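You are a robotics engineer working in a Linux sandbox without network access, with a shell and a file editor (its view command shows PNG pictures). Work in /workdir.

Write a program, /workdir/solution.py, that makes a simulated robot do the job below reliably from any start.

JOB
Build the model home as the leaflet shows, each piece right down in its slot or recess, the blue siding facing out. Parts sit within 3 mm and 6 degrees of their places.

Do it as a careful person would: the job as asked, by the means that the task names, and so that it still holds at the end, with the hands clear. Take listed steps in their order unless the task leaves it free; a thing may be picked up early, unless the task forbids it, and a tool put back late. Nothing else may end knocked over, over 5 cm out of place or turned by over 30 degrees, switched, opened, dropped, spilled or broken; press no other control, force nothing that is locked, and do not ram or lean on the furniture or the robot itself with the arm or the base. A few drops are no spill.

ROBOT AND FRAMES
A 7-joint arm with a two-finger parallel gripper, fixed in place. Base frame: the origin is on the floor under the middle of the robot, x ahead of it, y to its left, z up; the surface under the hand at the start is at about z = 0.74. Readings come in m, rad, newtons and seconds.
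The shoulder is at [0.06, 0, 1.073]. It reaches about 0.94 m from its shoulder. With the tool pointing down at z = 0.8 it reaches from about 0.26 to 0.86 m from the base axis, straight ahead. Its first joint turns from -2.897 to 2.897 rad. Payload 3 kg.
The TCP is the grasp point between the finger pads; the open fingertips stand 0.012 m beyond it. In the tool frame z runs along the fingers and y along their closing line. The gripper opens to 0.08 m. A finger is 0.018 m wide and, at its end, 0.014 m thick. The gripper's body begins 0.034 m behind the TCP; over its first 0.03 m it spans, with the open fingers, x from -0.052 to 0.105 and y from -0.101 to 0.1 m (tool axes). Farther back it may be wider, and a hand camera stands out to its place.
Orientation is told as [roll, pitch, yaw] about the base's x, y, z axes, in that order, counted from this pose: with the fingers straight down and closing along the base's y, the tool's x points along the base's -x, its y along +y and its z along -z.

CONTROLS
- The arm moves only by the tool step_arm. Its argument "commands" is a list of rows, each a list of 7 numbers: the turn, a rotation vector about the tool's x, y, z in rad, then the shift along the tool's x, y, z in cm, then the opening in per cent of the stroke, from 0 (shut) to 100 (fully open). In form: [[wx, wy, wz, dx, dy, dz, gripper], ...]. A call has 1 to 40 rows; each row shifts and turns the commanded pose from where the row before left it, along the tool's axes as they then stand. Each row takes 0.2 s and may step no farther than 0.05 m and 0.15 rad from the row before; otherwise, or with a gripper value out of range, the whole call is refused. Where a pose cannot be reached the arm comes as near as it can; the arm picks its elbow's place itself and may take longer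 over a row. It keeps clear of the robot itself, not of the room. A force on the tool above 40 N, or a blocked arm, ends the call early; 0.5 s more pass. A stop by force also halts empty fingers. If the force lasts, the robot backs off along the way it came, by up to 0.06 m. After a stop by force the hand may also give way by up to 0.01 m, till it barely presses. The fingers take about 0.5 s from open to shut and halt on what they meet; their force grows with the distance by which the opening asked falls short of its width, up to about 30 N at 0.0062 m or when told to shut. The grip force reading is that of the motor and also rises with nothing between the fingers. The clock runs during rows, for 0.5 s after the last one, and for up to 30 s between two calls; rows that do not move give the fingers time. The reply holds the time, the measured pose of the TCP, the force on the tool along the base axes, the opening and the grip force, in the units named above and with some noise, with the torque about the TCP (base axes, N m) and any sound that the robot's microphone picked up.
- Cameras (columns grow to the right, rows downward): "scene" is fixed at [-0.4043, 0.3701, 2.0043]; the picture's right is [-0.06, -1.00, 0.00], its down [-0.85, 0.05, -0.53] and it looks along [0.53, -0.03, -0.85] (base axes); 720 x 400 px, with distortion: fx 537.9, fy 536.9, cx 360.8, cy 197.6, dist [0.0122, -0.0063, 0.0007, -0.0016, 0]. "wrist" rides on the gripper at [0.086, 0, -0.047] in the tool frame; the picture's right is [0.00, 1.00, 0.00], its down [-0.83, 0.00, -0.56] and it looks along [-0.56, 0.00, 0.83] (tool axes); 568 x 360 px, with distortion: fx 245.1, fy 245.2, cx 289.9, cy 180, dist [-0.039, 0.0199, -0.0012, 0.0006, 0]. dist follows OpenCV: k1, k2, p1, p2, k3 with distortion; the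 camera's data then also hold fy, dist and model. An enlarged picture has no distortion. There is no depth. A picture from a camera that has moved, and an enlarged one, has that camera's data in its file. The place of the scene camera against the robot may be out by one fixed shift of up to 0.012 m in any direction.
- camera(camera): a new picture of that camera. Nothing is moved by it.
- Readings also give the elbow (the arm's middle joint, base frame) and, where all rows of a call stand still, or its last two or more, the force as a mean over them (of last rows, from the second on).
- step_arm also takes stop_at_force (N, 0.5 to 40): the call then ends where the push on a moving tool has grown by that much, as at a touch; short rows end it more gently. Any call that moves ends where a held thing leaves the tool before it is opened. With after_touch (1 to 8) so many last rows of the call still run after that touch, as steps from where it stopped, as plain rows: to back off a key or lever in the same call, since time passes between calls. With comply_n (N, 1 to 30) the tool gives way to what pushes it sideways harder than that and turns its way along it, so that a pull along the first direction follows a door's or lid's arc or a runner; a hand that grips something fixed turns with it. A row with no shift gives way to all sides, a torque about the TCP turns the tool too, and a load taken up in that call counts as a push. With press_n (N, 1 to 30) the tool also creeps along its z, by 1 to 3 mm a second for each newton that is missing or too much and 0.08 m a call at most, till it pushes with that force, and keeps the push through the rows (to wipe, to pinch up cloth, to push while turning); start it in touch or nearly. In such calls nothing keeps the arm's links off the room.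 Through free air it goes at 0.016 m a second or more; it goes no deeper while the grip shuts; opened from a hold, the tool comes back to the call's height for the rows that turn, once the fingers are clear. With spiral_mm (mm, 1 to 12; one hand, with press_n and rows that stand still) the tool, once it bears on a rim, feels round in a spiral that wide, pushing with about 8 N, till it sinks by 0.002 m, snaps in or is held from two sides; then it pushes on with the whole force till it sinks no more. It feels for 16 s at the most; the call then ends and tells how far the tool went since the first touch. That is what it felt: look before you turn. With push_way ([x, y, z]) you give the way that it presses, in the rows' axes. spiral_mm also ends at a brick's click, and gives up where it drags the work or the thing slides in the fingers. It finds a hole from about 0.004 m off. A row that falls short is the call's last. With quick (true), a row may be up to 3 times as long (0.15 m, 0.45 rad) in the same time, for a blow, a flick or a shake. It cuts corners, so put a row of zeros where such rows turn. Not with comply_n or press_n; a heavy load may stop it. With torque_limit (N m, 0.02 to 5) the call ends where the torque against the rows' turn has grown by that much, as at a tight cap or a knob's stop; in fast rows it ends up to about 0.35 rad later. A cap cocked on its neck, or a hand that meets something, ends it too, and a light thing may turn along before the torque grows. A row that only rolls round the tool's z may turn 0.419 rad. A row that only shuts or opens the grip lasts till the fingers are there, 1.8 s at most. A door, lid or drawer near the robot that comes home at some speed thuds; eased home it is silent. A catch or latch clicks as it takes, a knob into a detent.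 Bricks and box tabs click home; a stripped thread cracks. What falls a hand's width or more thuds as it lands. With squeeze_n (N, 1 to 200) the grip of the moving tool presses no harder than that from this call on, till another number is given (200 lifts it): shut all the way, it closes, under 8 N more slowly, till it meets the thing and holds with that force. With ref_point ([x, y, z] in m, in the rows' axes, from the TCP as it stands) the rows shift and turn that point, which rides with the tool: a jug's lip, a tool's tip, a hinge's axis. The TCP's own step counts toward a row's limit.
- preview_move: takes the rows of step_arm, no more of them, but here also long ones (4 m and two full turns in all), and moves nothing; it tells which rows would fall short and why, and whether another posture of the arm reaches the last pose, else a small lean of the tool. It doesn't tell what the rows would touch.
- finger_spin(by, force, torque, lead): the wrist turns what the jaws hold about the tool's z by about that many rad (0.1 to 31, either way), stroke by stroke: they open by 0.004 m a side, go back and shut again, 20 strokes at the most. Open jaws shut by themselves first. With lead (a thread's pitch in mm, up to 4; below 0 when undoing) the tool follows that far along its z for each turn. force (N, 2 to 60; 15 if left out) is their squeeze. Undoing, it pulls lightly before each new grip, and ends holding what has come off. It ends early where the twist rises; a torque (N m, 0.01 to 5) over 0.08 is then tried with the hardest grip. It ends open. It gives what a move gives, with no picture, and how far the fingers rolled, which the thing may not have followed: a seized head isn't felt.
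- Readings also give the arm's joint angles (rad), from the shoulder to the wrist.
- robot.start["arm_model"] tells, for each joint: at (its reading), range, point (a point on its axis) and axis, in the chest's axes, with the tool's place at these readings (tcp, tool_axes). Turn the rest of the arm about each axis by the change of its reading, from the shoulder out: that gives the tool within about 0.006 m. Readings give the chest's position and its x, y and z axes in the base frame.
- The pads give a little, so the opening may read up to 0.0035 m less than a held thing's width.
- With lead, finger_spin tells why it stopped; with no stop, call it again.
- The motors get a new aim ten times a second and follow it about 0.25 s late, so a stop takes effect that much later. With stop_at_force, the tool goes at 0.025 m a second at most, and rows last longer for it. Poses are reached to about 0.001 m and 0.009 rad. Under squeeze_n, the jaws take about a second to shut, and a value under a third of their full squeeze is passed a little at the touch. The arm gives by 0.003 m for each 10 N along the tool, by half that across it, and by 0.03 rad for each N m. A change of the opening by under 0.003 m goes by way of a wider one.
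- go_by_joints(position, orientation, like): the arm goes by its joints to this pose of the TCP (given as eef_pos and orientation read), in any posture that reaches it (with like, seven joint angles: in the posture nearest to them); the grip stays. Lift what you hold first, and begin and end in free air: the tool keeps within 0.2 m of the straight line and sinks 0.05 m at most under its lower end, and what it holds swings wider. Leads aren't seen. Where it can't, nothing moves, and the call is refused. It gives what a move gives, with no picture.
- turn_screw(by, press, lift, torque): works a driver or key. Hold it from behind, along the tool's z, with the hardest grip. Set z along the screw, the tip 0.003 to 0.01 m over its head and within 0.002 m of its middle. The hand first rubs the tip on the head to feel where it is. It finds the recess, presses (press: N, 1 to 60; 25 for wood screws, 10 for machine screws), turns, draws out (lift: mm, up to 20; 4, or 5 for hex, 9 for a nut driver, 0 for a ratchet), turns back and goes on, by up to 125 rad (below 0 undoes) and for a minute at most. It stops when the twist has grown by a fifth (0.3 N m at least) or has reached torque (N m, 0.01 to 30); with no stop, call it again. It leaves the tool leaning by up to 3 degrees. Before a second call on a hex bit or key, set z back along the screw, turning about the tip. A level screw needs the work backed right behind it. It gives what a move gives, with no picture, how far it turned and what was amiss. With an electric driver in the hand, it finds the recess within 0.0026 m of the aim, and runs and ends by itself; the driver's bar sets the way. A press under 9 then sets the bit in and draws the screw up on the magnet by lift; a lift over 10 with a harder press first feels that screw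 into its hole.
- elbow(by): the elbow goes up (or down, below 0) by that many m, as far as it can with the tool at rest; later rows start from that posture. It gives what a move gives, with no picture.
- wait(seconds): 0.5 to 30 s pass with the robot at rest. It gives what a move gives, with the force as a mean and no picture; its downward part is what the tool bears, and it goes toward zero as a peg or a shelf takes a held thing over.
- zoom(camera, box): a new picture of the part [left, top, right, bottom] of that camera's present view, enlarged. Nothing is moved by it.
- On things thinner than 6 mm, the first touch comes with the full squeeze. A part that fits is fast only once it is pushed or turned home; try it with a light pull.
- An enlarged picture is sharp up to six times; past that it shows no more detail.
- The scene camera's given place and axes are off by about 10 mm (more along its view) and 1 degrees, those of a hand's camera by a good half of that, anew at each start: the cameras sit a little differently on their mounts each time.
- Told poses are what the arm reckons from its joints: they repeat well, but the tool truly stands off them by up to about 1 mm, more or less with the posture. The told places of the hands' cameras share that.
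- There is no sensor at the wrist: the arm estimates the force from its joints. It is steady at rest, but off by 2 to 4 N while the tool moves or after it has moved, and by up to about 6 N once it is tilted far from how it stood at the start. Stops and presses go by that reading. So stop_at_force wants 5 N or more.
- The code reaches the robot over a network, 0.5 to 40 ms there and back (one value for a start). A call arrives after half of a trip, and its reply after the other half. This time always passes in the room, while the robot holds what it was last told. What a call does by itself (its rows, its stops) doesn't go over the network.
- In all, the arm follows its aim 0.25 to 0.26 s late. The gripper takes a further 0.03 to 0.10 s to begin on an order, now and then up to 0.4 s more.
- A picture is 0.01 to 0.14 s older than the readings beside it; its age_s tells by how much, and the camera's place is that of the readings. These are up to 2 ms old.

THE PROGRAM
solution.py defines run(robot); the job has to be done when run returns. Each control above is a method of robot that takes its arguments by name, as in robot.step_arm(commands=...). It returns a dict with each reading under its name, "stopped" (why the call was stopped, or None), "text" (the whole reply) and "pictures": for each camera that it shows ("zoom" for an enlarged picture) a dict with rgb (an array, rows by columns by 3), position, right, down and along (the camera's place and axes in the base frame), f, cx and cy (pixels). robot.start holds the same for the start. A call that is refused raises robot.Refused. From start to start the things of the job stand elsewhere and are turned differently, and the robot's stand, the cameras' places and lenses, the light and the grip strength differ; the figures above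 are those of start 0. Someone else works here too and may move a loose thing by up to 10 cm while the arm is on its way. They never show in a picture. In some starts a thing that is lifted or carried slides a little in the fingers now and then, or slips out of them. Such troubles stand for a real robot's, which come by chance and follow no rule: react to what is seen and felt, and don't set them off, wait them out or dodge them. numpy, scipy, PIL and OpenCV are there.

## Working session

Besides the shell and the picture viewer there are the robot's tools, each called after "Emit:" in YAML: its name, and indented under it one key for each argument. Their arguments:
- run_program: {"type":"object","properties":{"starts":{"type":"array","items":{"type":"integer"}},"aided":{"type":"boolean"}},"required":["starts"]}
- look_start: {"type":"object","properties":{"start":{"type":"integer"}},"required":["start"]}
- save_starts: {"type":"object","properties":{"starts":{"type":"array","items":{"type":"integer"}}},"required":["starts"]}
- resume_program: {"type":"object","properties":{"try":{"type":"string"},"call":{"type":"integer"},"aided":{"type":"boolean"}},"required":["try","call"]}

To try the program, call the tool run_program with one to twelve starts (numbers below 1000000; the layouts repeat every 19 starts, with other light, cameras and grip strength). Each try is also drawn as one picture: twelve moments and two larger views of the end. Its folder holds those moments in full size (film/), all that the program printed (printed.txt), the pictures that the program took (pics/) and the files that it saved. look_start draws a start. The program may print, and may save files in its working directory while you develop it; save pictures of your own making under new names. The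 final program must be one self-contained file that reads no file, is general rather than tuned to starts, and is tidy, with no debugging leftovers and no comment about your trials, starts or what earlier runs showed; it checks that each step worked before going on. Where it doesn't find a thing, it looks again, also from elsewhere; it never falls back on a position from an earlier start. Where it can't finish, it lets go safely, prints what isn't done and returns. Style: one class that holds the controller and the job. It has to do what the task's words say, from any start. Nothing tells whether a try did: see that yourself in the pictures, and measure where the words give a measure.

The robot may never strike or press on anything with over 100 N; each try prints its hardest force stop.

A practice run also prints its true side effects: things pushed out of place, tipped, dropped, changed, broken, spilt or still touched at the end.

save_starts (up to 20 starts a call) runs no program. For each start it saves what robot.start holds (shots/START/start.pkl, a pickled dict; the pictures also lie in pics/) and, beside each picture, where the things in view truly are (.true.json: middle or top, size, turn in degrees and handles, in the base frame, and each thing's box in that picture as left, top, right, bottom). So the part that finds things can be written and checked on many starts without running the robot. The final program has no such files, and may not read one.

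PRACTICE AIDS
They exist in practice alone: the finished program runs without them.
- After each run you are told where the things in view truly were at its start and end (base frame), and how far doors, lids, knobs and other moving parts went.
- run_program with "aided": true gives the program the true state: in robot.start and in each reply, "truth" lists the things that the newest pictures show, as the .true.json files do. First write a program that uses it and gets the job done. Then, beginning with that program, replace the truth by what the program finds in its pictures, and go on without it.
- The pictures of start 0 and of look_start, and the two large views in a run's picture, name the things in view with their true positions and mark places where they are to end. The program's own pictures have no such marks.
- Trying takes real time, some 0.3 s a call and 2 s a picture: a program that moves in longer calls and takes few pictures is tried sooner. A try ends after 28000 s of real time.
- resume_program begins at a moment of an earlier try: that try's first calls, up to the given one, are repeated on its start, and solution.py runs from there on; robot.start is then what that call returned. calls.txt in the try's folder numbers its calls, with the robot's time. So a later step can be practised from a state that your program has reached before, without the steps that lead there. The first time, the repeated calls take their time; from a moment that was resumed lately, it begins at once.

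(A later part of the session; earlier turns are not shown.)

```bash
cd /workdir; cat dev/src/10_geometry.py dev/src/20_kit.py
```

```text
"""Builds the model home with a seven-joint arm and its wrist camera.

Every piece is described as a few convex solids. The same solids are matched against the pictures,
hide what lies behind them and keep the hand clear. Lengths are in mm, angles in rad, and a pose
is a 4 x 4 matrix in the robot's base frame.
"""
import functools
import itertools
from types import SimpleNamespace as Record

import cv2
import numpy as np
from scipy.ndimage import gaussian_filter1d
from scipy.optimize import least_squares
from scipy.spatial import ConvexHull
from scipy.spatial.transform import Rotation

TABLE = 740.0
SHOULDER = np.array([60.0, 0.0, 1073.0])
UP = np.array([0.0, 0.0, 1.0])


def best_of(choices):
    """The choice whose first item, its merit, is the highest."""
    return max(choices, key=lambda choice: choice[0])


# ---------------------------------------------------------------- poses

def twist(shift=(0, 0, 0), turn=(0, 0, 0)):
    """The pose with this origin, turned by this rotation vector."""
    pose = np.eye(4)
    pose[:3, :3] = cv2.Rodrigues(np.array(turn, float))[0]
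    pose[:3, 3] = shift
    return pose


def at(x=0.0, y=0.0, z=0.0, yaw=0.0):
    return twist((x, y, z), (0, 0, yaw))


def inverse(pose):
    result = np.eye(4)
    result[:3, :3] = pose[:3, :3].T
    result[:3, 3] = -pose[:3, 3] @ pose[:3, :3]
    return result


def apply(pose, points):
    return np.asarray(points, float) @ pose[:3, :3].T + pose[:3, 3]


def turn_of(pose):
    return Rotation.from_matrix(pose[:3, :3]).as_rotvec()


def nudged(pose, frame, step):
    """The pose after a shift and a turn (six numbers) along and about the axes of a frame."""
    return frame @ twist(step[:3], step[3:]) @ inverse(frame) @ pose


def step_to(pose, goal, frame):
    """The shift and turn in a frame that nudge a pose to a goal."""
    change = inverse(frame) @ goal @ inverse(pose) @ frame
    return np.r_[change[:3, 3], turn_of(change)]


def yaw_of(pose):
    return np.arctan2(pose[1, 0], pose[0, 0])


def standing(pose, level=TABLE):
    """The pose set upright at a height."""
    return at(*pose[:2, 3], level, yaw_of(pose))


def swivelled(pose, point, turn):
    """The pose turned about a point by a rotation vector."""
    return nudged(pose, at(*point), (0, 0, 0, *turn))


def apart(points, first, second):
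    """How far the points move at most from one pose to another."""
    return np.linalg.norm(apply(first, points) - apply(second, points), axis=-1).max()


def unit(vectors):
    return vectors / (np.linalg.norm(vectors, axis=-1, keepdims=True) + 1e-12)


def wrap(angle):
    return (angle + np.pi) % (2 * np.pi) - np.pi


def heading(point):
    return np.arctan2(point[1] - SHOULDER[1], point[0] - SHOULDER[0])


def polar(radius, angle, z):
    return np.array([SHOULDER[0] + radius * np.cos(angle), radius * np.sin(angle), z])


def hand_pose(point, yaw, tilt=0.0):
    """Fingers down, the camera looking along the yaw; a positive tilt raises its view."""
    return at(*point, yaw) @ twist(turn=(0, np.pi - tilt, 0))


def yaw_of_hand(tool):
    return np.arctan2(-tool[0, 1], tool[1, 1])


def lattice(reach, step, axes=2):
    """Evenly spaced shifts around zero, within the reach along the first few axes."""
    ticks = step * np.arange(-round(reach / step), round(reach / step) + 1)
    return np.array(list(itertools.product(*[ticks] * axes, *[[0.0]] * (3 - axes))))


# ---------------------------------------------------------------- solids and shapes

def loft(first, second, colour):
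    """The convex solid between two rings of corners."""
    first, second = np.array(first, float), np.array(second, float)
    count = len(first)
    middle = (first.mean(0) + second.mean(0)) / 2
    faces, edges = [first, second], []
    for i in range(count):
        j = (i + 1) % count
        faces.append(np.array([first[i], first[j], second[j], second[i]]))
        edges += [(first[i], first[j], 0, 2 + i), (second[i], second[j], 1, 2 + i),
                  (first[j], second[j], 2 + i, 2 + j)]
    normals = unit(np.array([np.cross(f[1] - f[0], f[2] - f[0]) for f in faces]))
    normals *= np.sign([n @ (f[0] - middle) for n, f in zip(normals, faces)])[:, None]
    planes = np.array([[*n, -n @ f[0]] for n, f in zip(normals, faces)])
    return Record(faces=faces, edges=edges, planes=planes, colour=colour)


def oblong(x0, x1, y0, y1, z):
    return [(x0, y0, z), (x1, y0, z), (x1, y1, z), (x0, y1, z)]


def box(x0, x1, y0, y1, z0, z1, colour=None):
    return loft(oblong(x0, x1, y0, y1, z0), oblong(x0, x1, y0, y1, z1), colour)


def cone(r0, z0, r1, z1, colour=None):
    ring = [(np.cos(a), np.sin(a)) for a in np.arange(16) * np.pi / 8]
    return loft([(r0 * c, r0 * s, z0) for c, s in ring], [(r1 * c, r1 * s, z1) for c, s in ring], colour)


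def patch(x, y, length, width, z, colour):
    """A flat mark on a level face, such as the mouth of a slot."""
    return box(x - length / 2, x + length / 2, y - width / 2, y + width / 2, z, z + 0.02, colour)


def gaps(planes, points):
    """For each point and solid, how far the point lies outside it (below zero: inside)."""
    return (planes[..., :3] @ points.T + planes[..., 3:]).max(1).T


def spread(count):
    return ((np.arange(count) + 0.5) / count)[:, None]


def face_points(face, step):
    if len(face) != 4:
        return (face + face.mean(0)) / 2
    a, b, c, d = face
    u, v = (spread(max(1, round(np.linalg.norm(corner - a) / step))) for corner in (b, d))
    return ((a + (b - a) * u)[None] * (1 - v[:, None]) + (d + (c - d) * u)[None] * v[:, None]).reshape(-1, 3)


def shape(solids, step):
    """Joins solids and samples what can be seen of them: points on edges and on faces."""
    most = max(len(s.planes) for s in solids)
    planes = np.array([np.resize(s.planes, (most, 4)) for s in solids])
    colours = np.array([list(COLOURS).index(s.colour) if s.colour else -1 for s in solids])

    def inside(points):
        gap = gaps(planes, points)
        return np.where(gap.min(1) < 0, gap.argmin(1), -1)

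    edges, skin = [], []
    for solid, colour in zip(solids, colours):
        for start, end, i, j in solid.edges:
            points = start + (end - start) * spread(max(1, round(np.linalg.norm(end - start) / step)))
            way, a, b = unit(end - start), solid.planes[i, :3], solid.planes[j, :3]
            keep, kind = np.zeros(len(points), bool), np.zeros(len(points))
            for one, other in ((a, b), (b, a)):
                inward = unit((one @ other) * one - other)
                bare = inside(points + 0.3 * inward + 0.1 * one) < 0
                level, above = (inside(points - 0.3 * inward + lift * one) for lift in (-0.1, 0.1))
                beside = np.where(above >= 0, above, level)
                differs = (beside >= 0) & (colours[beside] != colour)
                keep |= bare & (differs | (above >= 0) | (level < 0))
                kind = np.maximum(kind, bare * np.where(differs, 2, beside >= 0))
            edges += [[*p, *way, *a, *b, k, colour] for p, k in zip(points[keep], kind[keep])]
        for face, plane in zip(solid.faces, solid.planes):
            points = face_points(face, 1.6 * step)
            skin += [[*p, *plane[:3], colour] for p in points[inside(points + 0.01 * plane[:3]) < 0]]
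    edges, skin = np.array(edges), np.array(skin)
    edges = edges[np.sort(np.unique(np.round(edges[:, :3] + 0.07), axis=0, return_index=True)[1])]
    corners = np.concatenate([face for s in solids for face in s.faces[:2]])
    low, high = corners.min(0), corners.max(0)
    return Record(
        solids=solids, planes=planes, corners=corners, low=low, high=high, middle=(low + high) / 2,
        radius=np.linalg.norm(high - low) / 2, hull=np.concatenate([corners, edges[:, :3], skin[:, :3]]),
        edge=edges[:, :3], way=edges[:, 3:6], sides=edges[:, 6:12].reshape(-1, 2, 3),
        joint=edges[:, 12] == 1, border=edges[:, 12] == 2, edge_colour=edges[:, 13].astype(int),
        skin=skin[:, :3], normal=skin[:, 3:6], skin_colour=skin[:, 6].astype(int))


def thinned(body, most):
    """The same shape with fewer points on it."""
    result = Record(**vars(body))
    for names in (('edge', 'way', 'sides', 'joint', 'border', 'edge_colour'), ('skin', 'normal', 'skin_colour')):
        stride = len(getattr(body, names[0])) // most + 1
        for name in names:
            setattr(result, name, getattr(body, name)[::stride])
    return result


def foot(body):
    """The corners that a body stands on."""
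    return body.corners[body.corners[:, 2] < 0.1]


def lowered(body, pose):
    """The pose raised or lowered till the body's lowest corner is at the height of zero."""
    return at(z=-apply(pose, body.corners)[:, 2].min()) @ pose


def moved(solids, pose):
    return [loft(apply(pose, s.faces[0]), apply(pose, s.faces[1]), s.colour) for s in solids]


def hidden(body, pose, eye, points):
    """Which points the body hides from the eye."""
    back = inverse(pose)
    origin = apply(back, eye)
    rays = apply(back, points) - origin
    length = np.linalg.norm(rays, axis=1)
    toward = body.middle - origin
    along = np.clip(rays @ toward / length ** 2, 0, 1)
    result = np.linalg.norm(rays * along[:, None] - toward, axis=1) < body.radius
    if result.any():
        slope = body.planes[..., :3] @ rays[result].T + 1e-9
        crossing = -(body.planes[..., :3] @ origin + body.planes[..., 3])[..., None] / slope
        enter = np.where(slope < 0, crossing, 0).max(1)
        leave = np.where(slope > 0, crossing, np.inf).min(1)
        result[result] = ((enter < leave) & (enter < 1 - 0.25 / length[result])).any(0)
    return result


def clearance(points, obstacles, limit=60.0):
    """How near the points come to any of the (shape, pose) pairs, up to a limit."""
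    least = limit
    for body, pose in obstacles:
        local = apply(inverse(pose), points)
        local = local[((local > body.low - least) & (local < body.high + least)).all(1)]
        if len(local):
            least = min(least, gaps(body.planes, local).min())
    return least


# ---------------------------------------------------------------- the kit and the hand

# Log red / green, log blue / green and log brightness, all against the table, then their spreads.
COLOURS = dict(
    white=(0.055, -0.05, 0.22, 0.045, 0.045, 0.17), grey=(0.01, 0.01, -0.06, 0.05, 0.05, 0.3),
    cream=(0.1, -0.13, 0.0, 0.06, 0.08, 0.5), water=(-0.21, 0.1, -0.05, 0.08, 0.07, 0.35),
    slate=(-0.04, 0.08, -0.35, 0.035, 0.035, 0.22), blue=(-0.18, 0.13, -0.3, 0.09, 0.07, 0.45),
    teal=(-0.72, 0.05, -0.4, 0.16, 0.07, 0.45), green=(-0.38, -0.53, -0.6, 0.13, 0.11, 0.45),
    orange=(0.57, -0.49, -0.45, 0.11, 0.1, 0.45), wood=(0.3, -0.31, -0.4, 0.065, 0.075, 0.45),
    floor=(0.17, -0.23, -0.05, 0.045, 0.055, 0.25), beech=(0.2, -0.2, -0.47, 0.07, 0.08, 0.3),
    brown=(0.17, -0.15, -0.8, 0.08, 0.11, 0.45), clay=(0.46, -0.16, -0.9, 0.13, 0.08, 0.35),
    worktop=(0.13, -0.12, -0.55, 0.08, 0.1, 0.45), dark=(0.14, -0.13, -1.3, 0.12, 0.13, 0.55))

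FLOOR, LAWN, RACK_TOP, RACK_FLOOR = 28.0, 16.0, 17.0, 7.0
TAB, WALL_HEIGHT = 10.0, 66.0
QUARTER = np.pi / 2


def wall(length, tab, outside):
    """A wall on its tab; the face toward -y has the given colour."""
    halves = ((-3, 0, outside), (0, 3, 'cream')) if outside != 'cream' else ((-3, 3, 'cream'),)
    return shape([box(-length / 2, length / 2, y0, y1, TAB, WALL_HEIGHT, colour) for y0, y1, colour in halves]
                 + [box(-tab / 2, tab / 2, -3, 3, 0, TAB)], 5 if length > 200 else 4)


SHAPES = {
    'sofa': shape([box(-23, 23, -10, 10, 0, 13.6, 'orange'), box(-23, 23, 4.1, 10, 13.6, 23.7, 'orange'),
                   box(-23, -18.3, -10, 4.1, 13.6, 18.8, 'orange'),
                   box(18.3, 23, -10, 4.1, 13.6, 18.8, 'orange')], 2.5),
    'kitchen counter': shape([box(-33, 33, -8.2, 8.2, 0, 21.2, 'white'), box(-33, 33, -8.2, 8.2, 21.2, 24.1, 'worktop'),
                              box(-33, 33, 5.7, 8.2, 24.1, 32, 'worktop'),
                              box(-9.2, 9.2, -8.2, 3.6, 24.1, 24.3, 'white')], 3),
    'bed': shape([box(-16, 16, -23, 23, 0, 16.3, 'teal'), box(-16, 16, 20, 23, 16.3, 26.3, 'brown'),
                  box(2.5, 13.5, 11.2, 18.8, 16.3, 19.2, 'white'),
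                  box(-13.5, -2.5, 11.2, 18.8, 16.3, 19.2, 'white')], 2.5),
    'bathtub': shape([box(-10, -6.9, -19, 19, 0, 19.4, 'white'), box(6.9, 10, -19, 19, 0, 19.4, 'white'),
                      box(-6.9, 6.9, -19, -15.9, 0, 19.4, 'white'), box(-6.9, 6.9, 15.9, 19, 0, 19.4, 'white'),
                      box(-6.9, 6.9, -15.9, 15.9, 0, 10, 'white'),
                      box(-6.9, 6.9, -15.9, 15.9, 10, 11, 'water')], 2.2),
    'porch': shape([box(-32, 32, -14, 14, 0, 18.3, 'wood'), box(29, 32, -14, 14, 18.3, 36.1, 'white'),
                    box(-32, -29, -14, 14, 18.3, 36.1, 'white')], 3),
    'steps': shape([box(-14, 14, -8, 8, 0, 10.8, 'wood'), box(-14, 14, 0, 8, 10.8, 15.9, 'wood')], 2),
    'tree': shape([cone(10, 0, 10, 20, 'clay'), cone(3.5, 20, 10.7, 29.7, 'green'),
                   cone(10.7, 29.7, 8.1, 43.6, 'green'), cone(8.1, 43.6, 2, 58.2, 'green')], 2.5),
    'roof': shape([loft(*[[(x, -68, 6), (x, 68, 6), (x, 68, 9), (x, 0, 34), (x, -68, 9)] for x in (-69, 69)], 'slate'),
                   box(-50, 50, -6, 6, 31, 45, 'slate'), box(-58, 58, -53, 53, 0, 6)], 5),
    'partition': wall(107, 60, 'cream'),
    'end wall': wall(107, 80, 'blue'),
    'window wall': wall(280, 220, 'blue'),
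    'door wall': wall(280, 240, 'blue'),
}

PLOT = shape(
    [box(-158.2, 158.2, -95.4, 95.4, 0, LAWN, 'green'), box(-145, 145, -40, 90, LAWN, FLOOR, 'floor')]
    + [patch(*mouth, FLOOR, 'dark') for mouth in (
        (0, 82, 220.4, 6.3), (0, -32, 240.4, 6.3), (-137, 25, 6.3, 80.4), (137, 25, 6.3, 80.4),
        (13, 25, 6.3, 60.4), (75, 25, 6.3, 60.4))]
    + [patch(*mouth, FLOOR, 'grey') for mouth in (
        (-90, 66, 67, 17), (-22, 61, 47, 21), (44, 53, 21, 39), (106, 51, 33, 47))]
    + [patch(*mouth, LAWN, 'brown') for mouth in (
        (-45, -56.5, 65, 29), (-45, -82, 29, 17), (-125, -72, 21, 21), (75, -72, 21, 21))], 5)

RACK = shape([box(-145, 145, -85, 85, 0, RACK_TOP, 'beech')], 8)
IN_RACK = [(name, at(x, y, RACK_FLOOR)) for name, x, y in (
    ('door wall', 0, -63), ('window wall', 0, -21), ('partition', -75.3, 21), ('partition', 75.3, 21),
    ('end wall', -75.3, 63), ('end wall', 75.3, 63))]

# The leaflet's order: each piece with its place on the plot, and where a wall comes down clear of its neighbours.
BUILD = [
    ('sofa', at(-22, 61, FLOOR - 4), (0, 0)), ('kitchen counter', at(-90, 66, FLOOR - 4), (0, 0)),
    ('bed', at(106, 51, FLOOR - 4), (0, 0)), ('bathtub', at(44, 53, FLOOR - 4), (0, 0)),
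    ('partition', at(13, 25, FLOOR - 10, QUARTER), (6, 0)), ('partition', at(75, 25, FLOOR - 10, QUARTER), (-6, 0)),
    ('window wall', at(0, 82, FLOOR - 10, np.pi), (0, 6)),
    ('end wall', at(-137, 25, FLOOR - 10, -QUARTER), (-6, -4)), ('end wall', at(137, 25, FLOOR - 10, QUARTER), (6, -4)),
    ('door wall', at(0, -32, FLOOR - 10), (0, -6)),
    ('roof', at(75, 25, FLOOR + 50), (0, 0)),
    ('porch', at(-45, -56.5, LAWN - 6), (0, 0)), ('steps', at(-45, -82, LAWN - 6), (0, 0)),
    ('tree', at(-125, -72, LAWN - 6), (0, 0)), ('tree', at(75, -72, LAWN - 6), (0, 0))]

# How many like turns about the vertical a piece has, and how deep it goes into its place.
LIKE_TURNS = {'bathtub': 2, 'porch': 2, 'roof': 2, 'partition': 2, 'tree': 12}
DEPTHS = {'sofa': 4, 'kitchen counter': 4, 'bed': 4, 'bathtub': 4, 'partition': 10, 'window wall': 10,
          'end wall': 10, 'door wall': 10, 'roof': 6, 'porch': 6, 'steps': 6, 'tree': 6}

# Ways to hold a piece: the hand's yaw on it, the width there, the fingertips' height, shifts along the pads.
WALL_HOLDS = [(0, 6, 46, (0, -12, 12, -16, 16))]
HOLDS = {
    'sofa': [(0, 20, 7, (0,)), (QUARTER, 46, 7, (0,))],
    'kitchen counter': [(0, 16.4, 10, (0,)), (QUARTER, 66, 10, (0,))],
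    'bed': [(QUARTER, 32, 7, (0,)), (0, 46, 7, (0,))],
    'bathtub': [(QUARTER, 20, 7, (0,)), (0, 38, 7, (0,))],
    'partition': WALL_HOLDS, 'window wall': WALL_HOLDS, 'end wall': WALL_HOLDS, 'door wall': WALL_HOLDS,
    'roof': [(0, 12, 35, (0, -15, 15, -30, 30, -42, 42))],
    'porch': [(QUARTER, 64, tip, (0, -4)) for tip in (12, 20)] + [(0, 28, 6, (0,))],
    'steps': [(QUARTER, 28, 7.5, (0, -2, -4)), (0, 16, 3.5, (0,))],
    'tree': [(QUARTER + turn, 21.4, tip, (0,)) for turn in (0, -0.4, 0.4) for tip in (16, 23)]}

WALLS = {name for name, _ in IN_RACK}
SMALL = set(SHAPES) - WALLS - {'roof'}

TABLE_TOP = (shape([box(-2000, 2000, -2000, 2000, -200, 0)], 2000), at(z=TABLE))
LEAFLET_WIDTH, LEAFLET_HEIGHT, LEAFLET_LEAN = 420, 265, 0.57

# In the tool frame: the palm, the motor box, the camera and the stalk that carries it.
PALM = shape([loft(oblong(-19, 19, -101, 101, -34), oblong(-32, 32, -101, 101, -100), None),
              box(-53, -19, -17, 17, -85, -37), box(68, 106, -17, 17, -75, -34), box(19, 68, -17, 17, -85, -50),
              cone(46, -100, 46, -150)], 5)
PALM_ALONE = shape(PALM.solids[:2], 50)


def is_fixture(thing):
    return thing[0] is PLOT or thing[0] is RACK


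def assembled(base, parts, step):
    """One shape of a base and the (shape, pose) pairs that stand on it."""
    return shape(base.solids + [solid for body, pose in parts for solid in moved(body.solids, pose)], step)


@functools.lru_cache(maxsize=None)
def fingers(opening, margin=0):
    """Both fingers at an opening in whole mm, grown by a margin on all sides but the inner one."""
    solids = []
    for side in (-1, 1):
        tip, root = (oblong(-half - margin, half + margin, side * opening / 2, side * (opening / 2 + thick + margin), z)
                     for half, thick, z in ((9, 14, 12 + margin), (11, 27, -34)))
        solids.append(loft(tip, root, None))
    return shape(solids, 3)


def hold_at(pose, width, spare, cost, give=0.0):
    """A tool pose on a piece, with the piece's width there, which may give by so much, and how much it is shunned."""
    return Record(pose=pose, width=width, opening=min(width + spare, 80), cost=cost, give=give)


@functools.lru_cache(maxsize=None)
def holds(name):
    """The holds by which a piece can be put in its place."""
    result = []
    tilts = (0, 0.17, -0.17, 0.35, -0.35, 0.5, -0.5, 0.65, -0.65, 0.78, -0.78)
    for (yaw, width, tip, shifts), side, tilt in itertools.product(HOLDS[name], (0, np.pi), tilts):
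        for shift in shifts:
            height = tip + 5 * np.cos(tilt) + 9 * abs(np.sin(tilt))
            pose = at(yaw=yaw) @ hand_pose((shift, 0, height), side, tilt) @ at(z=-7)
            if clearance(apply(pose, PALM.hull), [(SHAPES[name], np.eye(4))], 4) >= 4:
                result.append(hold_at(pose, width, 10, 9 * abs(tilt) + 0.08 * abs(shift) + 0.03 * width))
    return result


def lying_holds(body, pose, tilts=(0, 0.25, -0.25, 0.5, -0.5)):
    """Holds on a small piece that has fallen over, across each of its level axes."""
    result, middle, ground = [], apply(pose, body.middle), apply(pose, body.corners)[:, 2].min()
    for axis, side, tilt, back in itertools.product(range(3), (QUARTER, -QUARTER), tilts, (6, 10, 14, 18)):
        tool = hand_pose(middle, np.arctan2(pose[1, axis], pose[0, axis]) + side, tilt) @ at(z=-back)
        width, tips = (body.high - body.low)[axis], apply(tool, fingers(0).corners)[:, 2].min()
        free = tips > ground + 1.5 and clearance(apply(tool, PALM.hull), [(body, pose)], 4) >= 4
        if free and abs(pose[2, axis]) < 0.5:
            cost = 9 * abs(tilt) + 0.4 * back + 5 * (axis == 2) + 15 * abs(pose[2, axis])
            result.append(hold_at(inverse(pose) @ tool, width, 22, cost))
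    return result


def edge_holds(name):
    """Holds on a wall that lies flat: by its top edge and its tab, the fingertips nearly down to its underside."""
    result, tilts = [], (-0.2, -0.35, -0.5, 0.2, 0.35, 0.5)
    for flat, side, tilt, shift in itertools.product(resting_poses(name)[1:], (0, np.pi), tilts, (-22, 0, 22)):
        tool = hand_pose((0, 0, 0), side, tilt)
        tips = apply(tool, fingers(0).corners)
        lowest = tips[tips[:, 2].argmin()]
        pose = inverse(flat) @ at(shift - lowest[0], 0, 1.2 - lowest[2]) @ tool
        result.append(hold_at(pose, WALL_HEIGHT, 14, 6 * abs(tilt)))
    return result


def askew(hold, body, turn):
    """A hold turned about the piece's middle. It takes the piece by two edges, or turns it as the fingers shut."""
    pose = swivelled(hold.pose, body.middle, turn)
    x, y, z = apply(inverse(pose), body.hull).T
    width = np.ptp(y[(abs(x) < 11) & (z < 13)])
    return hold_at(pose, width, np.ptp(y) + 10 - width, hold.cost + 20 * np.linalg.norm(turn), width - hold.width)


@functools.lru_cache(maxsize=None)
def resting_poses(name):
    """How a piece can rest about the origin: upright first, then on each side that it may fall on."""
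    body, result = SHAPES[name], [np.eye(4)]
    facets = ConvexHull(body.corners).equations
    for way in ((0, 1, 0), (0, -1, 0), (1, 0, 0), (-1, 0, 0), (0, 0, 1))[:5 * (name in SMALL) + 2 * (name in WALLS)]:
        normal = facets[np.argmax(facets[:, :3] @ way / -(facets @ (*body.middle, 1))), :3]
        turn = unit(np.cross(UP, normal) + (1e-6, 0, 0)) * np.arccos(np.clip(-normal[2], -1, 1))
        result.append(lowered(body, twist(turn=turn) @ at(*-body.middle)))
    return result


def on_end(name, length):
    """The ways to stand a wall on one of its ends in a slot of some length."""
    centred, spots = at(z=-(TAB + WALL_HEIGHT) / 2), (-70, 0, 70) if length > 200 else (0,)
    ends = [lowered(SHAPES[name], twist(turn=(0, way * QUARTER, 0)) @ centred) for way in (-1, 1)]
    return [at(x, yaw=yaw) @ end for x in spots for yaw in (0, np.pi) for end in ends]


@functools.lru_cache(maxsize=None)
def tipping(name, side):
    """How to tip a lying piece toward upright: a hold from a low slant, and the leaning pose to let it go in."""
    body, lying, ways = SHAPES[name], resting_poses(name)[side], []
    for hold, dip in itertools.product(lying_holds(body, lying, (-0.7, -0.76, -0.82)), (0.4, 0.46, 0.52, 0.58)):
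        tool = lying @ hold.pose
        leaning = lowered(body, hand_pose(tool[:3, 3], yaw_of_hand(tool), dip) @ inverse(hold.pose))
        palm, tips = (min(apply(pose @ hold.pose, part.corners)[:, 2].min() for pose in (lying, leaning))
                      for part in (PALM, fingers(0)))
        if leaning[2, 2] > lying[2, 2] + 0.6 and palm > 4.5 and tips > 1.5:
            turned = np.linalg.norm(turn_of(leaning @ inverse(lying)))
            ways.append((30 * turned + 0.1 * hold.width - hold.cost, hold, leaning))
    return best_of(ways)[1:]
```

```bash
cd /workdir; cat dev/src/30_vision.py dev/src/40_arm.py
```

```text
# ---------------------------------------------------------------- matching shapes to pictures

BINS = 8
CHART_REACH, CHART_CELL = 1100, 5
STILL = np.zeros((1, 3))


def log_colours(rgb):
    """Log red / green, log blue / green and log brightness of each pixel."""
    r, g, b = np.moveaxis(np.log(np.float32(rgb) + 10), -1, 0)
    return np.stack([r - g, b - g, (r + g + b) / 3], -1)


def table_tones(views):
    """The log colours of the pale, nearly grey pixels, which are mostly table."""
    tones = np.concatenate([log_colours(view.rgb[::6, ::6]).reshape(-1, 3) for view in views])
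    return tones[(tones[:, 2] > 4.7) & (abs(tones[:, 0] + 0.08) < 0.17) & (abs(tones[:, 1] - 0.06) < 0.14)]


def exposure(view):
    """The table's log colour in this view; its brightness is held below where white burns out."""
    tones = table_tones([view])
    brightness = np.median(tones[:, 2]) if len(tones) > 1000 else view.white[2]
    return np.float32([*view.white[:2], min(brightness, 5.36)])


def project(view, points):
    local = apply(inverse(view.camera), points)
    return view.centre + view.focal * local[..., :2] / np.maximum(local[..., 2:], 1)


def in_frame(view, pixels, margin=4):
    return ((pixels > margin) & (pixels < np.array(view.rgb.shape[1::-1]) - 1 - margin)).all(-1)


def off_centre(view, pixels):
    """How far pixels are from the picture's middle; 0.5 is at its rim."""
    return abs(pixels / view.rgb.shape[1::-1] - 0.5).max(-1)


def scale(view, point):
    """Pixels to the mm at a point."""
    return view.focal / max(apply(inverse(view.camera), point)[2], 20)


def evidence(view, level):
    """Maps of edges in each direction and of each colour, halved in size with each level."""
    if level not in view.maps:
        if level:
            finer = evidence(view, level - 1)
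            maps = [cv2.pyrDown(cv2.dilate(m, np.ones((3, 3))) if i < BINS else m) for i, m in enumerate(finer)]
        else:
            smooth = cv2.GaussianBlur(view.image, (0, 0), 1.0)
            dx, dy = (cv2.Sobel(smooth, cv2.CV_32F, *order, scale=1 / 8) for order in ((1, 0), (0, 1)))
            across = [np.linalg.norm(dx * float(np.cos(a)) + dy * float(np.sin(a)), axis=2)
                      for a in np.arange(BINS) * np.pi / BINS]
            edges = [np.maximum(across[i] - across[i - BINS // 2] - 0.008, 0) for i in range(BINS)]
            tone = log_colours(cv2.GaussianBlur(view.rgb, (0, 0), 0.8)) - exposure(view)
            colours = [1 / (1 + (((tone - np.float32(c[:3])) / np.float32(c[3:])) ** 2).sum(2) / 4) ** 2
                       for c in COLOURS.values()]
            maps = [255 * m for m in [e / (e + 0.03) for e in edges] + colours]
        view.maps[level] = np.array(maps).astype(np.uint8)
    return view.maps[level]


def edge_bins(normals):
    return np.round(np.arctan2(normals[:, 1], normals[:, 0]) * BINS / np.pi).astype(int) % BINS


def in_sight(view, points, screens):
    seen = in_frame(view, project(view, points))
    for body, pose in view.screens + screens:
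        seen[seen] = ~hidden(body, pose, view.camera[:3, 3], points[seen])
    return seen


def visible_edges(body, pose, view, screens):
    """The edge points that the view shows, with their pixels, outward normals and weights."""
    facing = np.einsum('nsk,nk->ns', body.sides, apply(inverse(pose), view.camera[:3, 3]) - body.edge) > 0
    outline = (facing.sum(1) == 1) & ~body.joint & ~body.border
    sharp = (body.sides[:, 0] * body.sides[:, 1]).sum(1) < 0.8
    index = np.flatnonzero(facing.any(1) & (outline | body.border | (sharp & (body.edge_colour >= 0))))
    index = index[in_sight(view, apply(pose, body.edge[index]), [(body, pose)] + screens)]
    points = apply(pose, body.edge[index])
    pixels = project(view, points)
    tangent = unit(project(view, points + 0.1 * body.way[index] @ pose[:3, :3].T) - pixels)
    normals = tangent[:, ::-1] * (-1, 1)
    outward = project(view, points + 0.1 * body.sides[index].sum(1) @ pose[:3, :3].T) - pixels
    normals *= np.where((normals * outward).sum(1) < 0, -1, 1)[:, None]
    return Record(points=points, pixels=pixels, normals=normals, outline=outline[index], colour=body.edge_colour[index],
                  weights=np.where(outline[index] | body.border[index], 1.0, 0.4))


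def probes(body, pose, view, screens, margin):
    """Where the view should show what: rows of a point, a map of evidence and a weight."""
    eye = view.camera[:3, 3]
    edges = visible_edges(body, pose, view, screens)
    skin, normals = apply(pose, body.skin), body.normal @ pose[:3, :3].T
    weights = (unit(eye - skin) * normals).sum(1) * (0.6 + 0.4 * normals[:, 2])
    shown = (weights > 0.05) & (body.skin_colour >= 0)
    shown[shown] = in_sight(view, skin[shown], [(body, pose)] + screens)
    rim = edges.outline & (edges.colour >= 0)
    around = edges.points[rim] + margin * edges.normals[rim] @ view.camera[:3, :2].T
    free = ~hidden(body, pose, eye, eye + 2 * (around - eye))
    return [np.c_[edges.points, edge_bins(edges.normals), edges.weights],
            np.c_[skin[shown], BINS + body.skin_colour[shown], weights[shown]],
            np.c_[around[free], BINS + edges.colour[rim][free], np.ones(free.sum())]]


def rate(body, pose, views, screens, shifts, blur):
    """How well the body matches the views at each shift of the pose, about 0 to 1.

    Edges and colours should be where the body has them, and its colours should end at its outline.
    """
    sums, weights = np.zeros((3, len(shifts))), np.zeros(3)
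    for view in views:
        level = int(np.clip(np.round(np.log2(blur * scale(view, apply(pose, body.middle)))), 0, 4))
        maps = evidence(view, level)
        back = inverse(view.camera)
        offsets = np.float32(shifts @ back[:3, :3].T)[:, None]
        for kind, rows in enumerate(probes(body, pose, view, screens, 1.5 + blur)):
            x, y, z = (np.float32(apply(back, rows[:, :3]))[:, k] + offsets[..., k] for k in range(3))
            zoom = float(view.focal / 2 ** level) / z
            u, v = (np.clip(c * zoom + float(mid / 2 ** level + 0.5), 0, size - 1).astype(np.int32)
                    for c, mid, size in zip((x, y), view.centre, maps.shape[:0:-1]))
            found = maps.ravel()[(rows[:, 3].astype(np.int32) * maps.shape[1] + v) * maps.shape[2] + u]
            sums[kind] += found @ np.float32(rows[:, 4] / 255)
            weights[kind] += rows[:, 4].sum()
    enough = 0.12 * np.array([len(body.edge), 0.5 * len(body.skin), 0.4 * len(body.edge)])
    return np.array([0.8, 0.4, -0.3]) @ (sums / np.maximum(weights, enough)[:, None])


def climb(body, pose, views, screens, blur, finest, axes=2, pivots=(UP,)):
    """Improves a pose by ever finer shifts along the first few axes and turns about the pivots."""
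    body = thinned(body, 600)
    while True:
        shifts = lattice(2 * blur, blur / 1.5, axes)
        for pivot in pivots:
            middle = apply(pose, body.middle)
            trials = [swivelled(pose, middle, pivot * k * blur / body.radius) for k in (0, -1, 1, -2, 2)]
            scores = np.array([rate(body, trial, views, screens, shifts, blur) for trial in trials])
            best, shift = np.unravel_index(scores.argmax(), scores.shape)
            pose = at(*shifts[shift]) @ trials[best]
        if blur <= finest:
            return pose
        blur = max(blur / 2, finest)


def clearest(body, pose, views, count):
    """The few views that show the body nearest to their middle; those that show it whole if there are any."""
    middle, corners = apply(pose, body.middle), apply(pose, body.corners)
    seeing = [view for view in views if in_sight(view, middle[None], [])[0]]
    whole = [view for view in seeing if in_frame(view, project(view, corners), 0).all()]
    return sorted(whole or seeing, key=lambda view: off_centre(view, project(view, middle)))[:count]


def promise(body, spots, views):
    """For each spot, how much the edges and colours around it suggest the body, however it is turned."""
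    on_top = (body.normal[:, 2] > 0.5) & (body.skin_colour >= 0)
    colours, counts = np.unique(body.skin_colour[on_top], return_counts=True)
    result = np.zeros(len(spots))
    for view in views:
        pixels = project(view, spots + body.middle[2] * UP)
        seen = in_frame(view, pixels)
        if seen.any():
            maps = np.float32(evidence(view, 2)) / 255
            blur = 0.1 * body.radius * scale(view, spots[seen].mean(0))
            u, v = (pixels[seen] / 4).astype(int).T
            edges, *tints = (cv2.GaussianBlur(m, (0, 0), blur)[v, u]
                             for m in [maps[:BINS].mean(0), *maps[BINS + colours]])
            tint = np.exp(np.average(np.log(np.array(tints) + 0.1), axis=0, weights=np.sqrt(counts)))
            pale = np.uint8(log_colours(view.rgb[::4, ::4])[..., 2] > view.white[2] - 0.6)
            table = cv2.morphologyEx(pale, cv2.MORPH_CLOSE, np.ones((int(7 * blur) | 1,) * 2))[v, u]
            result[seen] = np.maximum(result[seen], np.minimum(edges, 0.45) * tint * (0.2 + table))
    return result


def chart_table(views):
    """Two charts on a grid: where the table top is, and how far each cell is from anything not bare table."""
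    grid = lattice(CHART_REACH, CHART_CELL) + TABLE * UP
    pale, plain, nearest = np.zeros(len(grid), np.uint8), np.zeros(len(grid), np.uint8), np.ones(len(grid))
    for view in views:
        pixels = project(view, grid)
        off_middle = off_centre(view, pixels)
        better = in_sight(view, grid, []) & (off_middle < nearest)
        u, v = pixels[better].astype(int).T
        tone = log_colours(cv2.blur(view.rgb, (3, 3))[v, u]) - exposure(view)
        pale[better] = (abs(tone[:, :2]).max(1) < 0.1) & (tone[:, 2] > -0.6)
        plain[better], nearest[better] = evidence(view, 0)[:BINS, v, u].max(0) < 110, off_middle[better]
    pale, bare = (cv2.morphologyEx(cells.reshape(round(len(grid) ** 0.5), -1), cv2.MORPH_OPEN, np.ones((3, 3)))
                  for cells in (pale, pale * plain))
    outlines = cv2.findContours(pale, cv2.RETR_EXTERNAL, cv2.CHAIN_APPROX_SIMPLE)[0]
    areas = np.array([cv2.contourArea(outline) for outline in outlines])
    corners = np.concatenate(list(itertools.compress(outlines, areas >= 0.15 * areas.max())))
    top = cv2.fillConvexPoly(np.zeros_like(bare), cv2.convexHull(corners), 1)
    return top > 0, CHART_CELL * cv2.distanceTransform(bare * top, cv2.DIST_L2, 5)


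def charted(chart, points):
    cells = np.round((points[:, :2] + CHART_REACH) / CHART_CELL).astype(int)
    return chart[tuple(np.clip(cells, 0, len(chart) - 1).T)]


def without_blot(room, point, reach):
    """The chart of room after a thing has left a point, if it stood there alone within some reach."""
    labels = cv2.connectedComponents(np.uint8(room == 0))[1]
    blot = labels == charted(labels, point[None])[0]
    if np.linalg.norm(CHART_CELL * np.argwhere(blot) - CHART_REACH - point[:2], axis=1).max() > reach:
        return room
    return CHART_CELL * cv2.distanceTransform(np.uint8(blot | (room > 0)), cv2.DIST_L2, 5)


def search(body, poses, views, screens, spots):
    """Tries the poses (given about the origin) at the most promising spots; the best matches first."""
    blur = grain(body)
    spots = spots[np.argsort(-promise(body, spots, views))[:int(50000 / blur ** 2)]]
    blocks = np.round(spots / 100) @ (1, 1000, 0)
    sketch, hits = thinned(body, 250), []
    for block in np.unique(blocks):
        group = spots[blocks == block]
        centre = group.mean(0)
        near = clearest(body, at(*centre), views, 2 if body.radius > 120 else 1)
        for pose in poses if near else ():
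            scores = rate(sketch, at(*centre) @ pose, near, screens, group - centre, blur)
            hits.append((scores.max(), at(*group[scores.argmax()]) @ pose))
    found = []
    for _, pose in sorted(hits, key=lambda hit: -hit[0]):
        if len(found) < 16 and all(apart(body.corners, pose, other) > 5 * blur for other in found):
            found.append(pose)
    matches = []
    for pose in found:
        near = clearest(body, pose, views, 2)
        climbed = [climb(body, pose, [view], screens, blur, 1.0) for view in near]
        tries = [(rate(body, pose, [view], screens, STILL, 1.0)[0], pose) for pose, view in zip(climbed, near)]
        if tries:
            shown = max(in_frame(view, project(view, apply(pose, body.corners)), 0).mean() for view in near)
            score, pose = best_of(tries)
            matches.append((score * (0.6 + 0.4 * shown), pose))
    return sorted(matches, key=lambda match: -match[0])


def grain(body):
    """The coarsest detail at which the body can still be told."""
    return float(np.clip(body.radius / 10, 2.5, 9))


def turns(body, like=1):
    """Turns about the vertical, closely enough spaced for a search of a body with so many like turns."""
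    span = 2 * np.pi / like
    count = max(1, round(span * max(3.5, body.radius / 15)))
    return [at(yaw=span * k / count) for k in range(count)]


def attitudes(name, fallen):
    """The turns to try in a search for a piece: upright, and if it may have fallen also lying or leaning."""
    body, lying = SHAPES[name], resting_poses(name)[1:]
    if name in WALLS:
        lying += [lowered(body, twist(turn=(lean, 0, 0)) @ at(*-body.middle))
                  for lean in (-1.15, -0.7, -0.3, 0.3, 0.7, 1.15)]
    return turns(body, LIKE_TURNS.get(name, 1)) + [turn @ pose for pose in lying if fallen for turn in turns(body)]


def edge_offsets(view, pixels, normals, reach):
    """The way along each normal to the likeliest edge in the picture, and how far that edge rises above the grain."""
    ticks = np.arange(-reach - 3, reach + 3.01, 0.5)
    profile = 0
    for side in (-2, -1, 0, 1, 2):
        spots = np.float32((pixels + side * normals[:, ::-1] * (1, -1))[:, None] + ticks[:, None] * normals[:, None])
        profile += cv2.remap(view.image, spots[..., 0], spots[..., 1], cv2.INTER_LINEAR,
                             borderMode=cv2.BORDER_REPLICATE) / 5
    slope = 2 * np.linalg.norm(gaussian_filter1d(profile, 1.6, axis=1, order=1), axis=2)
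    peaks = (slope >= np.roll(slope, 1, 1)) & (slope > np.roll(slope, -1, 1)) & (abs(ticks) <= reach)
    merit = peaks * np.sqrt(slope) * np.exp(-0.5 * (ticks / (0.6 * reach)) ** 2)
    best, rows = np.clip(merit.argmax(1), 1, len(ticks) - 2), np.arange(len(slope))
    before, top, after = (slope[rows, best + k] for k in (-1, 0, 1))
    between = np.clip(0.5 * (before - after) / np.minimum(before - 2 * top + after, -1e-9), -1, 1)
    return ticks[best] + 0.5 * between, np.maximum(top - 2 * np.percentile(slope, 25), 0) * (merit.max(1) > 0)


def edge_terms(body, pose, view, screens, reach):
    """Measures the body's edges: for each, the direction in space that it pins down and its miss in mm."""
    edges = visible_edges(body, pose, view, screens)
    if not len(edges.points):
        return np.zeros((0, 3)), np.zeros((0, 3)), np.zeros(0), np.zeros(0)
    depth = apply(inverse(view.camera), edges.points)[:, 2]
    offsets, strength = edge_offsets(view, edges.pixels, edges.normals, max(2.5, reach * view.focal / np.median(depth)))
    slant = -((edges.pixels - view.centre) * edges.normals).sum(1) / view.focal
    pins = np.c_[edges.normals, slant] @ view.camera[:3, :3].T
    return edges.points, pins, offsets * depth / view.focal, edges.weights * strength ** 2 / (strength ** 2 + 0.02 ** 2)


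def levers(frame, points, pins):
    """How far each edge moves along its pin for a shift and a turn in the frame."""
    return np.c_[pins @ frame[:3, :3], np.cross(points - frame[:3, 3], pins) @ frame[:3, :3]]


def robust_step(slopes, misses, weights, reach, play, done):
    """One least-squares step that discounts stray edges and stays near the starting guess."""
    prior = 1 / np.square(play)
    step = np.zeros(len(play))
    for _ in range(4):
        trust = weights / (1 + ((misses - slopes @ step) / (0.3 * reach)) ** 2) ** 2
        trust *= min(1, 60 / (weights.sum() + 1e-9)) / 0.3 ** 2
        step = np.linalg.solve(slopes.T * trust @ slopes + np.diag(prior), slopes.T * trust @ misses - prior * done)
    return step


def fit(body, pose, views, screens, play, axes=None, reaches=(2.5, 1.8, 1.2, 0.9, 0.9)):
    """Lays the body's edges on those of the pictures; play is the doubt in each shift and turn."""
    frame = at(*apply(pose, body.middle))
    if axes is not None:
        frame[:3, :3] = axes[:3, :3]
    done = np.zeros(6)
    for reach in reaches:
        now = nudged(pose, frame, done)
        terms = [edge_terms(body, now, view, screens, reach) for view in views]
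        points, pins, misses, weights = map(np.concatenate, zip(*terms))
        done += robust_step(levers(frame, points, pins), misses, weights, reach, play, done)
    return nudged(pose, frame, done)


def support(body, pose, views, screens, within=0.7, least=None):
    """The share of the body's visible edges that the pictures show within so many mm.

    Where fewer edge points than the least are in sight, the share is counted against that number.
    """
    met = count = 0
    for view in views:
        misses, weights = edge_terms(body, pose, view, screens, 2 * within)[2:]
        met += weights[abs(misses) < within].sum()
        count += visible_edges(body, pose, view, screens).weights.sum()
    return met / max(count, least or 0.05 * len(body.edge))


def likeness(body, pose, views, screens):
    """How surely all the views show the body in a pose: about 0.5 by chance, and up to 2."""
    return rate(body, pose, views, screens, STILL, 0.7)[0] + min(support(body, pose, [v], screens, 0.9) for v in views)


def exposed(body, pose, views, screens):
    """The least share of a body's edges that the other things leave to be seen in any of the views."""
    return min(len(visible_edges(body, pose, view, screens).points)
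               / (len(visible_edges(body, pose, view, []).points) + 1) for view in views)


def trace(body, pose, view, screens):
    """The edges of a held body that would show a slide, just where the view has them, in the tool's frame."""
    edges = visible_edges(body, pose, view, screens)
    if not len(edges.points):
        return np.zeros((0, 3)), np.zeros((0, 2))
    size = apply(inverse(view.camera), edges.points)[:, 2] / view.focal
    offsets, strength = edge_offsets(view, edges.pixels, edges.normals, 1.2 / np.median(size))
    points = edges.points + (offsets * size)[:, None] * (edges.normals @ view.camera[:3, :2].T)
    telling = (strength > 0.02) & (abs(edges.normals[:, 1]) > 0.35)
    return apply(inverse(view.tool), points[telling]), edges.normals[telling]


def slide_since(traced, view, screens):
    """How far the traced edges have clearly sunk in a later view."""
    seen = in_sight(view, apply(view.tool, traced[0]), screens)
    points, normals = apply(view.tool, traced[0][seen]), traced[1][seen]
    weights, drops = abs(normals[:, 1]), np.arange(-0.5, 14, 0.1)
    if weights.sum() < 12:
        return 0.0
    pixels = project(view, points - drops[:, None, None] * UP)
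    u, v = np.moveaxis(np.clip(pixels + 0.5, 0, np.array(view.rgb.shape[1::-1]) - 1).astype(int), -1, 0)
    scores = evidence(view, 0)[edge_bins(normals), v, u] @ weights / weights.sum() / 255
    return drops[scores.argmax()] if scores.max() > max(0.45, scores[drops < 0.55].max() + 0.28) else 0.0


def calibrate(views, plot):
    """The wrist camera's offset from its told place, and the plot's pose, that explain all the views."""
    marks = []
    for view in views:
        pose = climb(PLOT, plot, [view], [], 10, 1, axes=3)
        pose = fit(PLOT, pose, [view], [], (5, 5, 5, 0.02, 0.02, 0.02), reaches=(1.8, 1.5, 1.2, 0.9, 0.9))
        if support(PLOT, pose, [view], [], 2 / scale(view, pose[:3, 3])) > 0.79:
            points = visible_edges(PLOT, pose, view, []).points[::8]
            marks.append((view, apply(inverse(pose), points), project(view, points)))
    play = np.array([10, 10, 20, 0.015, 0.015, 0.015, 30, 30, 0.01, 0.001, 0.001, 0.1])

    def unpack(x):
        step = x * play
        return twist(step[:3], step[3:6]), nudged(plot, at(*plot[:3, 3]), step[6:])

    def misses(x):
        mount, pose = unpack(x)
        result = [x]
        for view, points, pixels in marks:
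            view.camera = view.told @ mount
            result.append((project(view, apply(pose, points)) - pixels).ravel() * 8 / np.sqrt(len(points)))
        return np.concatenate(result)

    return (*unpack(least_squares(misses, np.zeros(12), loss='soft_l1').x), len(marks))


def triangulate(first, second):
    """Points in space for the features that two views share."""
    sift = cv2.SIFT_create(contrastThreshold=0.02)
    rays, marks = [], []
    for view in (first, second):
        keys, descriptors = sift.detectAndCompute(cv2.cvtColor(view.rgb, cv2.COLOR_RGB2GRAY), None)
        if len(keys) < 10:
            return np.zeros((0, 3))
        pixels = (np.array([key.pt for key in keys]) - view.centre) / view.focal
        rays.append(unit(np.c_[pixels, np.ones(len(keys))] @ view.camera[:3, :3].T))
        marks.append(descriptors)
    pairs = np.array([(best.queryIdx, best.trainIdx) for best, other in cv2.BFMatcher().knnMatch(*marks, k=2)
                      if best.distance < 0.8 * other.distance], int).reshape(-1, 2)
    a, b = rays[0][pairs[:, 0]], rays[1][pairs[:, 1]]
    base, across = second.camera[:3, 3] - first.camera[:3, 3], np.cross(a, b)
    distance = (np.cross(base, b) * across).sum(1) / ((across ** 2).sum(1) + 1e-12)
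    meet = (abs(unit(across) @ base) < 3) & (distance > 150)
    return first.camera[:3, 3] + a[meet] * distance[meet, None]


def leaning_board(points, facing):
    """The leaflet's stand as an obstacle, from points on its sheet; None if there are too few."""
    points = points[(points[:, 2] > TABLE + 20) & (points[:, 2] < TABLE + LEAFLET_HEIGHT)]
    best = None
    for yaw in facing - QUARTER + np.arange(-0.9, 0.9, 0.01):
        x, y, z = apply(inverse(at(z=TABLE, yaw=yaw)), points).T
        base = y - LEAFLET_LEAN * z
        near = abs(base[:, None] - base) < 4
        if len(near) and (best is None or near.sum(1).max() > len(best[1])):
            on_sheet = near[near.sum(1).argmax()]
            best = yaw, x[on_sheet], base[on_sheet].mean()
    if best is None or len(best[1]) < 25:
        return None
    yaw, across, base = best
    left, right = np.percentile(across, (2, 98))
    spare = max(LEAFLET_WIDTH - (right - left), 15)
    back = LEAFLET_LEAN * LEAFLET_HEIGHT
    outline = ((0, 0), (back, LEAFLET_HEIGHT), (back + 30, LEAFLET_HEIGHT), (back + 60, 0))
    ends = [[(x, y, z) for y, z in outline] for x in (left - spare, right + spare)]
    return shape([loft(*ends, None)], 100), at(z=TABLE, yaw=yaw) @ at(0, base)


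# ---------------------------------------------------------------- the arm's kinematics

def arm_from(start):
    """The arm as its joints' axes, points and ranges at one set of readings."""
    model = start['arm_model']
    chest = twist(1000 * np.array(start['chest position']))
    tool = twist(1000 * np.array(model['tcp']))
    tool[:3, :3] = Rotation.from_matrix(np.array(model['tool_axes']).T).as_matrix()
    return Record(at=np.array(model['at']), range=np.array(model['range']), axes=unit(np.array(model['axis'])),
                  points=apply(chest, 1000 * np.array(model['point'])), tool=chest @ tool)


def forward(arm, joints):
    """The tool's pose, and a point on each joint's axis with that axis."""
    pose, points, axes = np.eye(4), [], []
    for point, axis, angle in zip(arm.points, arm.axes, joints - arm.at):
        points.append(apply(pose, point))
        axes.append(pose[:3, :3] @ axis)
        turn = twist(turn=axis * angle)
        turn[:3, 3] = point - turn[:3, :3] @ point
        pose = pose @ turn
    return pose @ arm.tool, np.array(points), np.array(axes)


def settle(arm, tool, joints):
    """Joint angles for a tool pose, found from given ones with the third joint kept; None if there are none."""
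    joints = np.array(joints, float)
    for _ in range(20):
        pose, points, axes = forward(arm, joints)
        miss = np.r_[(tool - pose)[:3, 3] / 400, turn_of(tool @ inverse(pose))]
        if abs(miss).max() < 2e-4:
            low = arm.range[6].mean() - np.pi
            joints[6] = (joints[6] - low) % (2 * np.pi) + low
            margin = np.minimum(joints - arm.range[:, 0], arm.range[:, 1] - joints)
            return joints if margin.min() > 0.08 and joints[3] > 0.62 and abs(joints[4]) < 2 else None
        slopes = np.c_[np.cross(axes, pose[:3, 3] - points) / 400, axes]
        slopes[2] = 0
        step = slopes @ np.linalg.solve(slopes.T @ slopes + 1e-4 * np.eye(6), miss)
        joints += step / max(1, 2 * abs(step).max())
    return None


def follow(arm, tool, joints):
    """The posture at a tool pose that follows on from another; None if the wrist would have to swing round."""
    result = None if joints is None else settle(arm, tool, joints)
    return result if result is not None and abs(result - joints)[4::2].max() < 0.9 else None


def posture(arm, tool):
    """A posture for a tool pose with the elbow up, or swung aside as little as will do; None if there is none."""
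    if np.linalg.norm(apply(tool, (0, 0, -207)) - SHOULDER) > 810:
        return None
    angle = heading(tool[:3, 3])
    roll = angle - yaw_of_hand(tool)
    for swing in (0, 0.4, -0.4, 0.8, -0.8, 1.1, -1.1):
        joints = settle(arm, tool, [angle - 0.7 * swing, 0.3, swing, 1.9, 0, 1.0, roll])
        if joints is not None:
            return joints
    return None


def strain(postures):
    """How awkward the worst of some postures is: the arm stretched, the wrist straight or the elbow aside."""
    worst = abs(postures).min(0)
    return max(0, 0.9 - worst[3]) + max(0, 0.25 - worst[5]) + 0.4 * abs(postures[:, 2]).max()


def stepping(stops, most):
    """Postures that pass through the stops, with steps of at most so much in each joint."""
    result = stops[:1]
    for first, last in zip(stops, stops[1:]):
        result += list(np.linspace(first, last, int((abs(last - first) / most).max()) + 2)[1:])
    return result


def link_points(arm, joints):
    """Points along the middle of the forearm and wrist."""
    tool, points, _ = forward(arm, joints)
    ends = [points[3], points[4], apply(tool, (0, 0, -210)), apply(tool, (0, 0, -170))]
    return np.concatenate([a + (b - a) * np.linspace(0, 1, 6)[:, None] for a, b in zip(ends, ends[1:])])
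```

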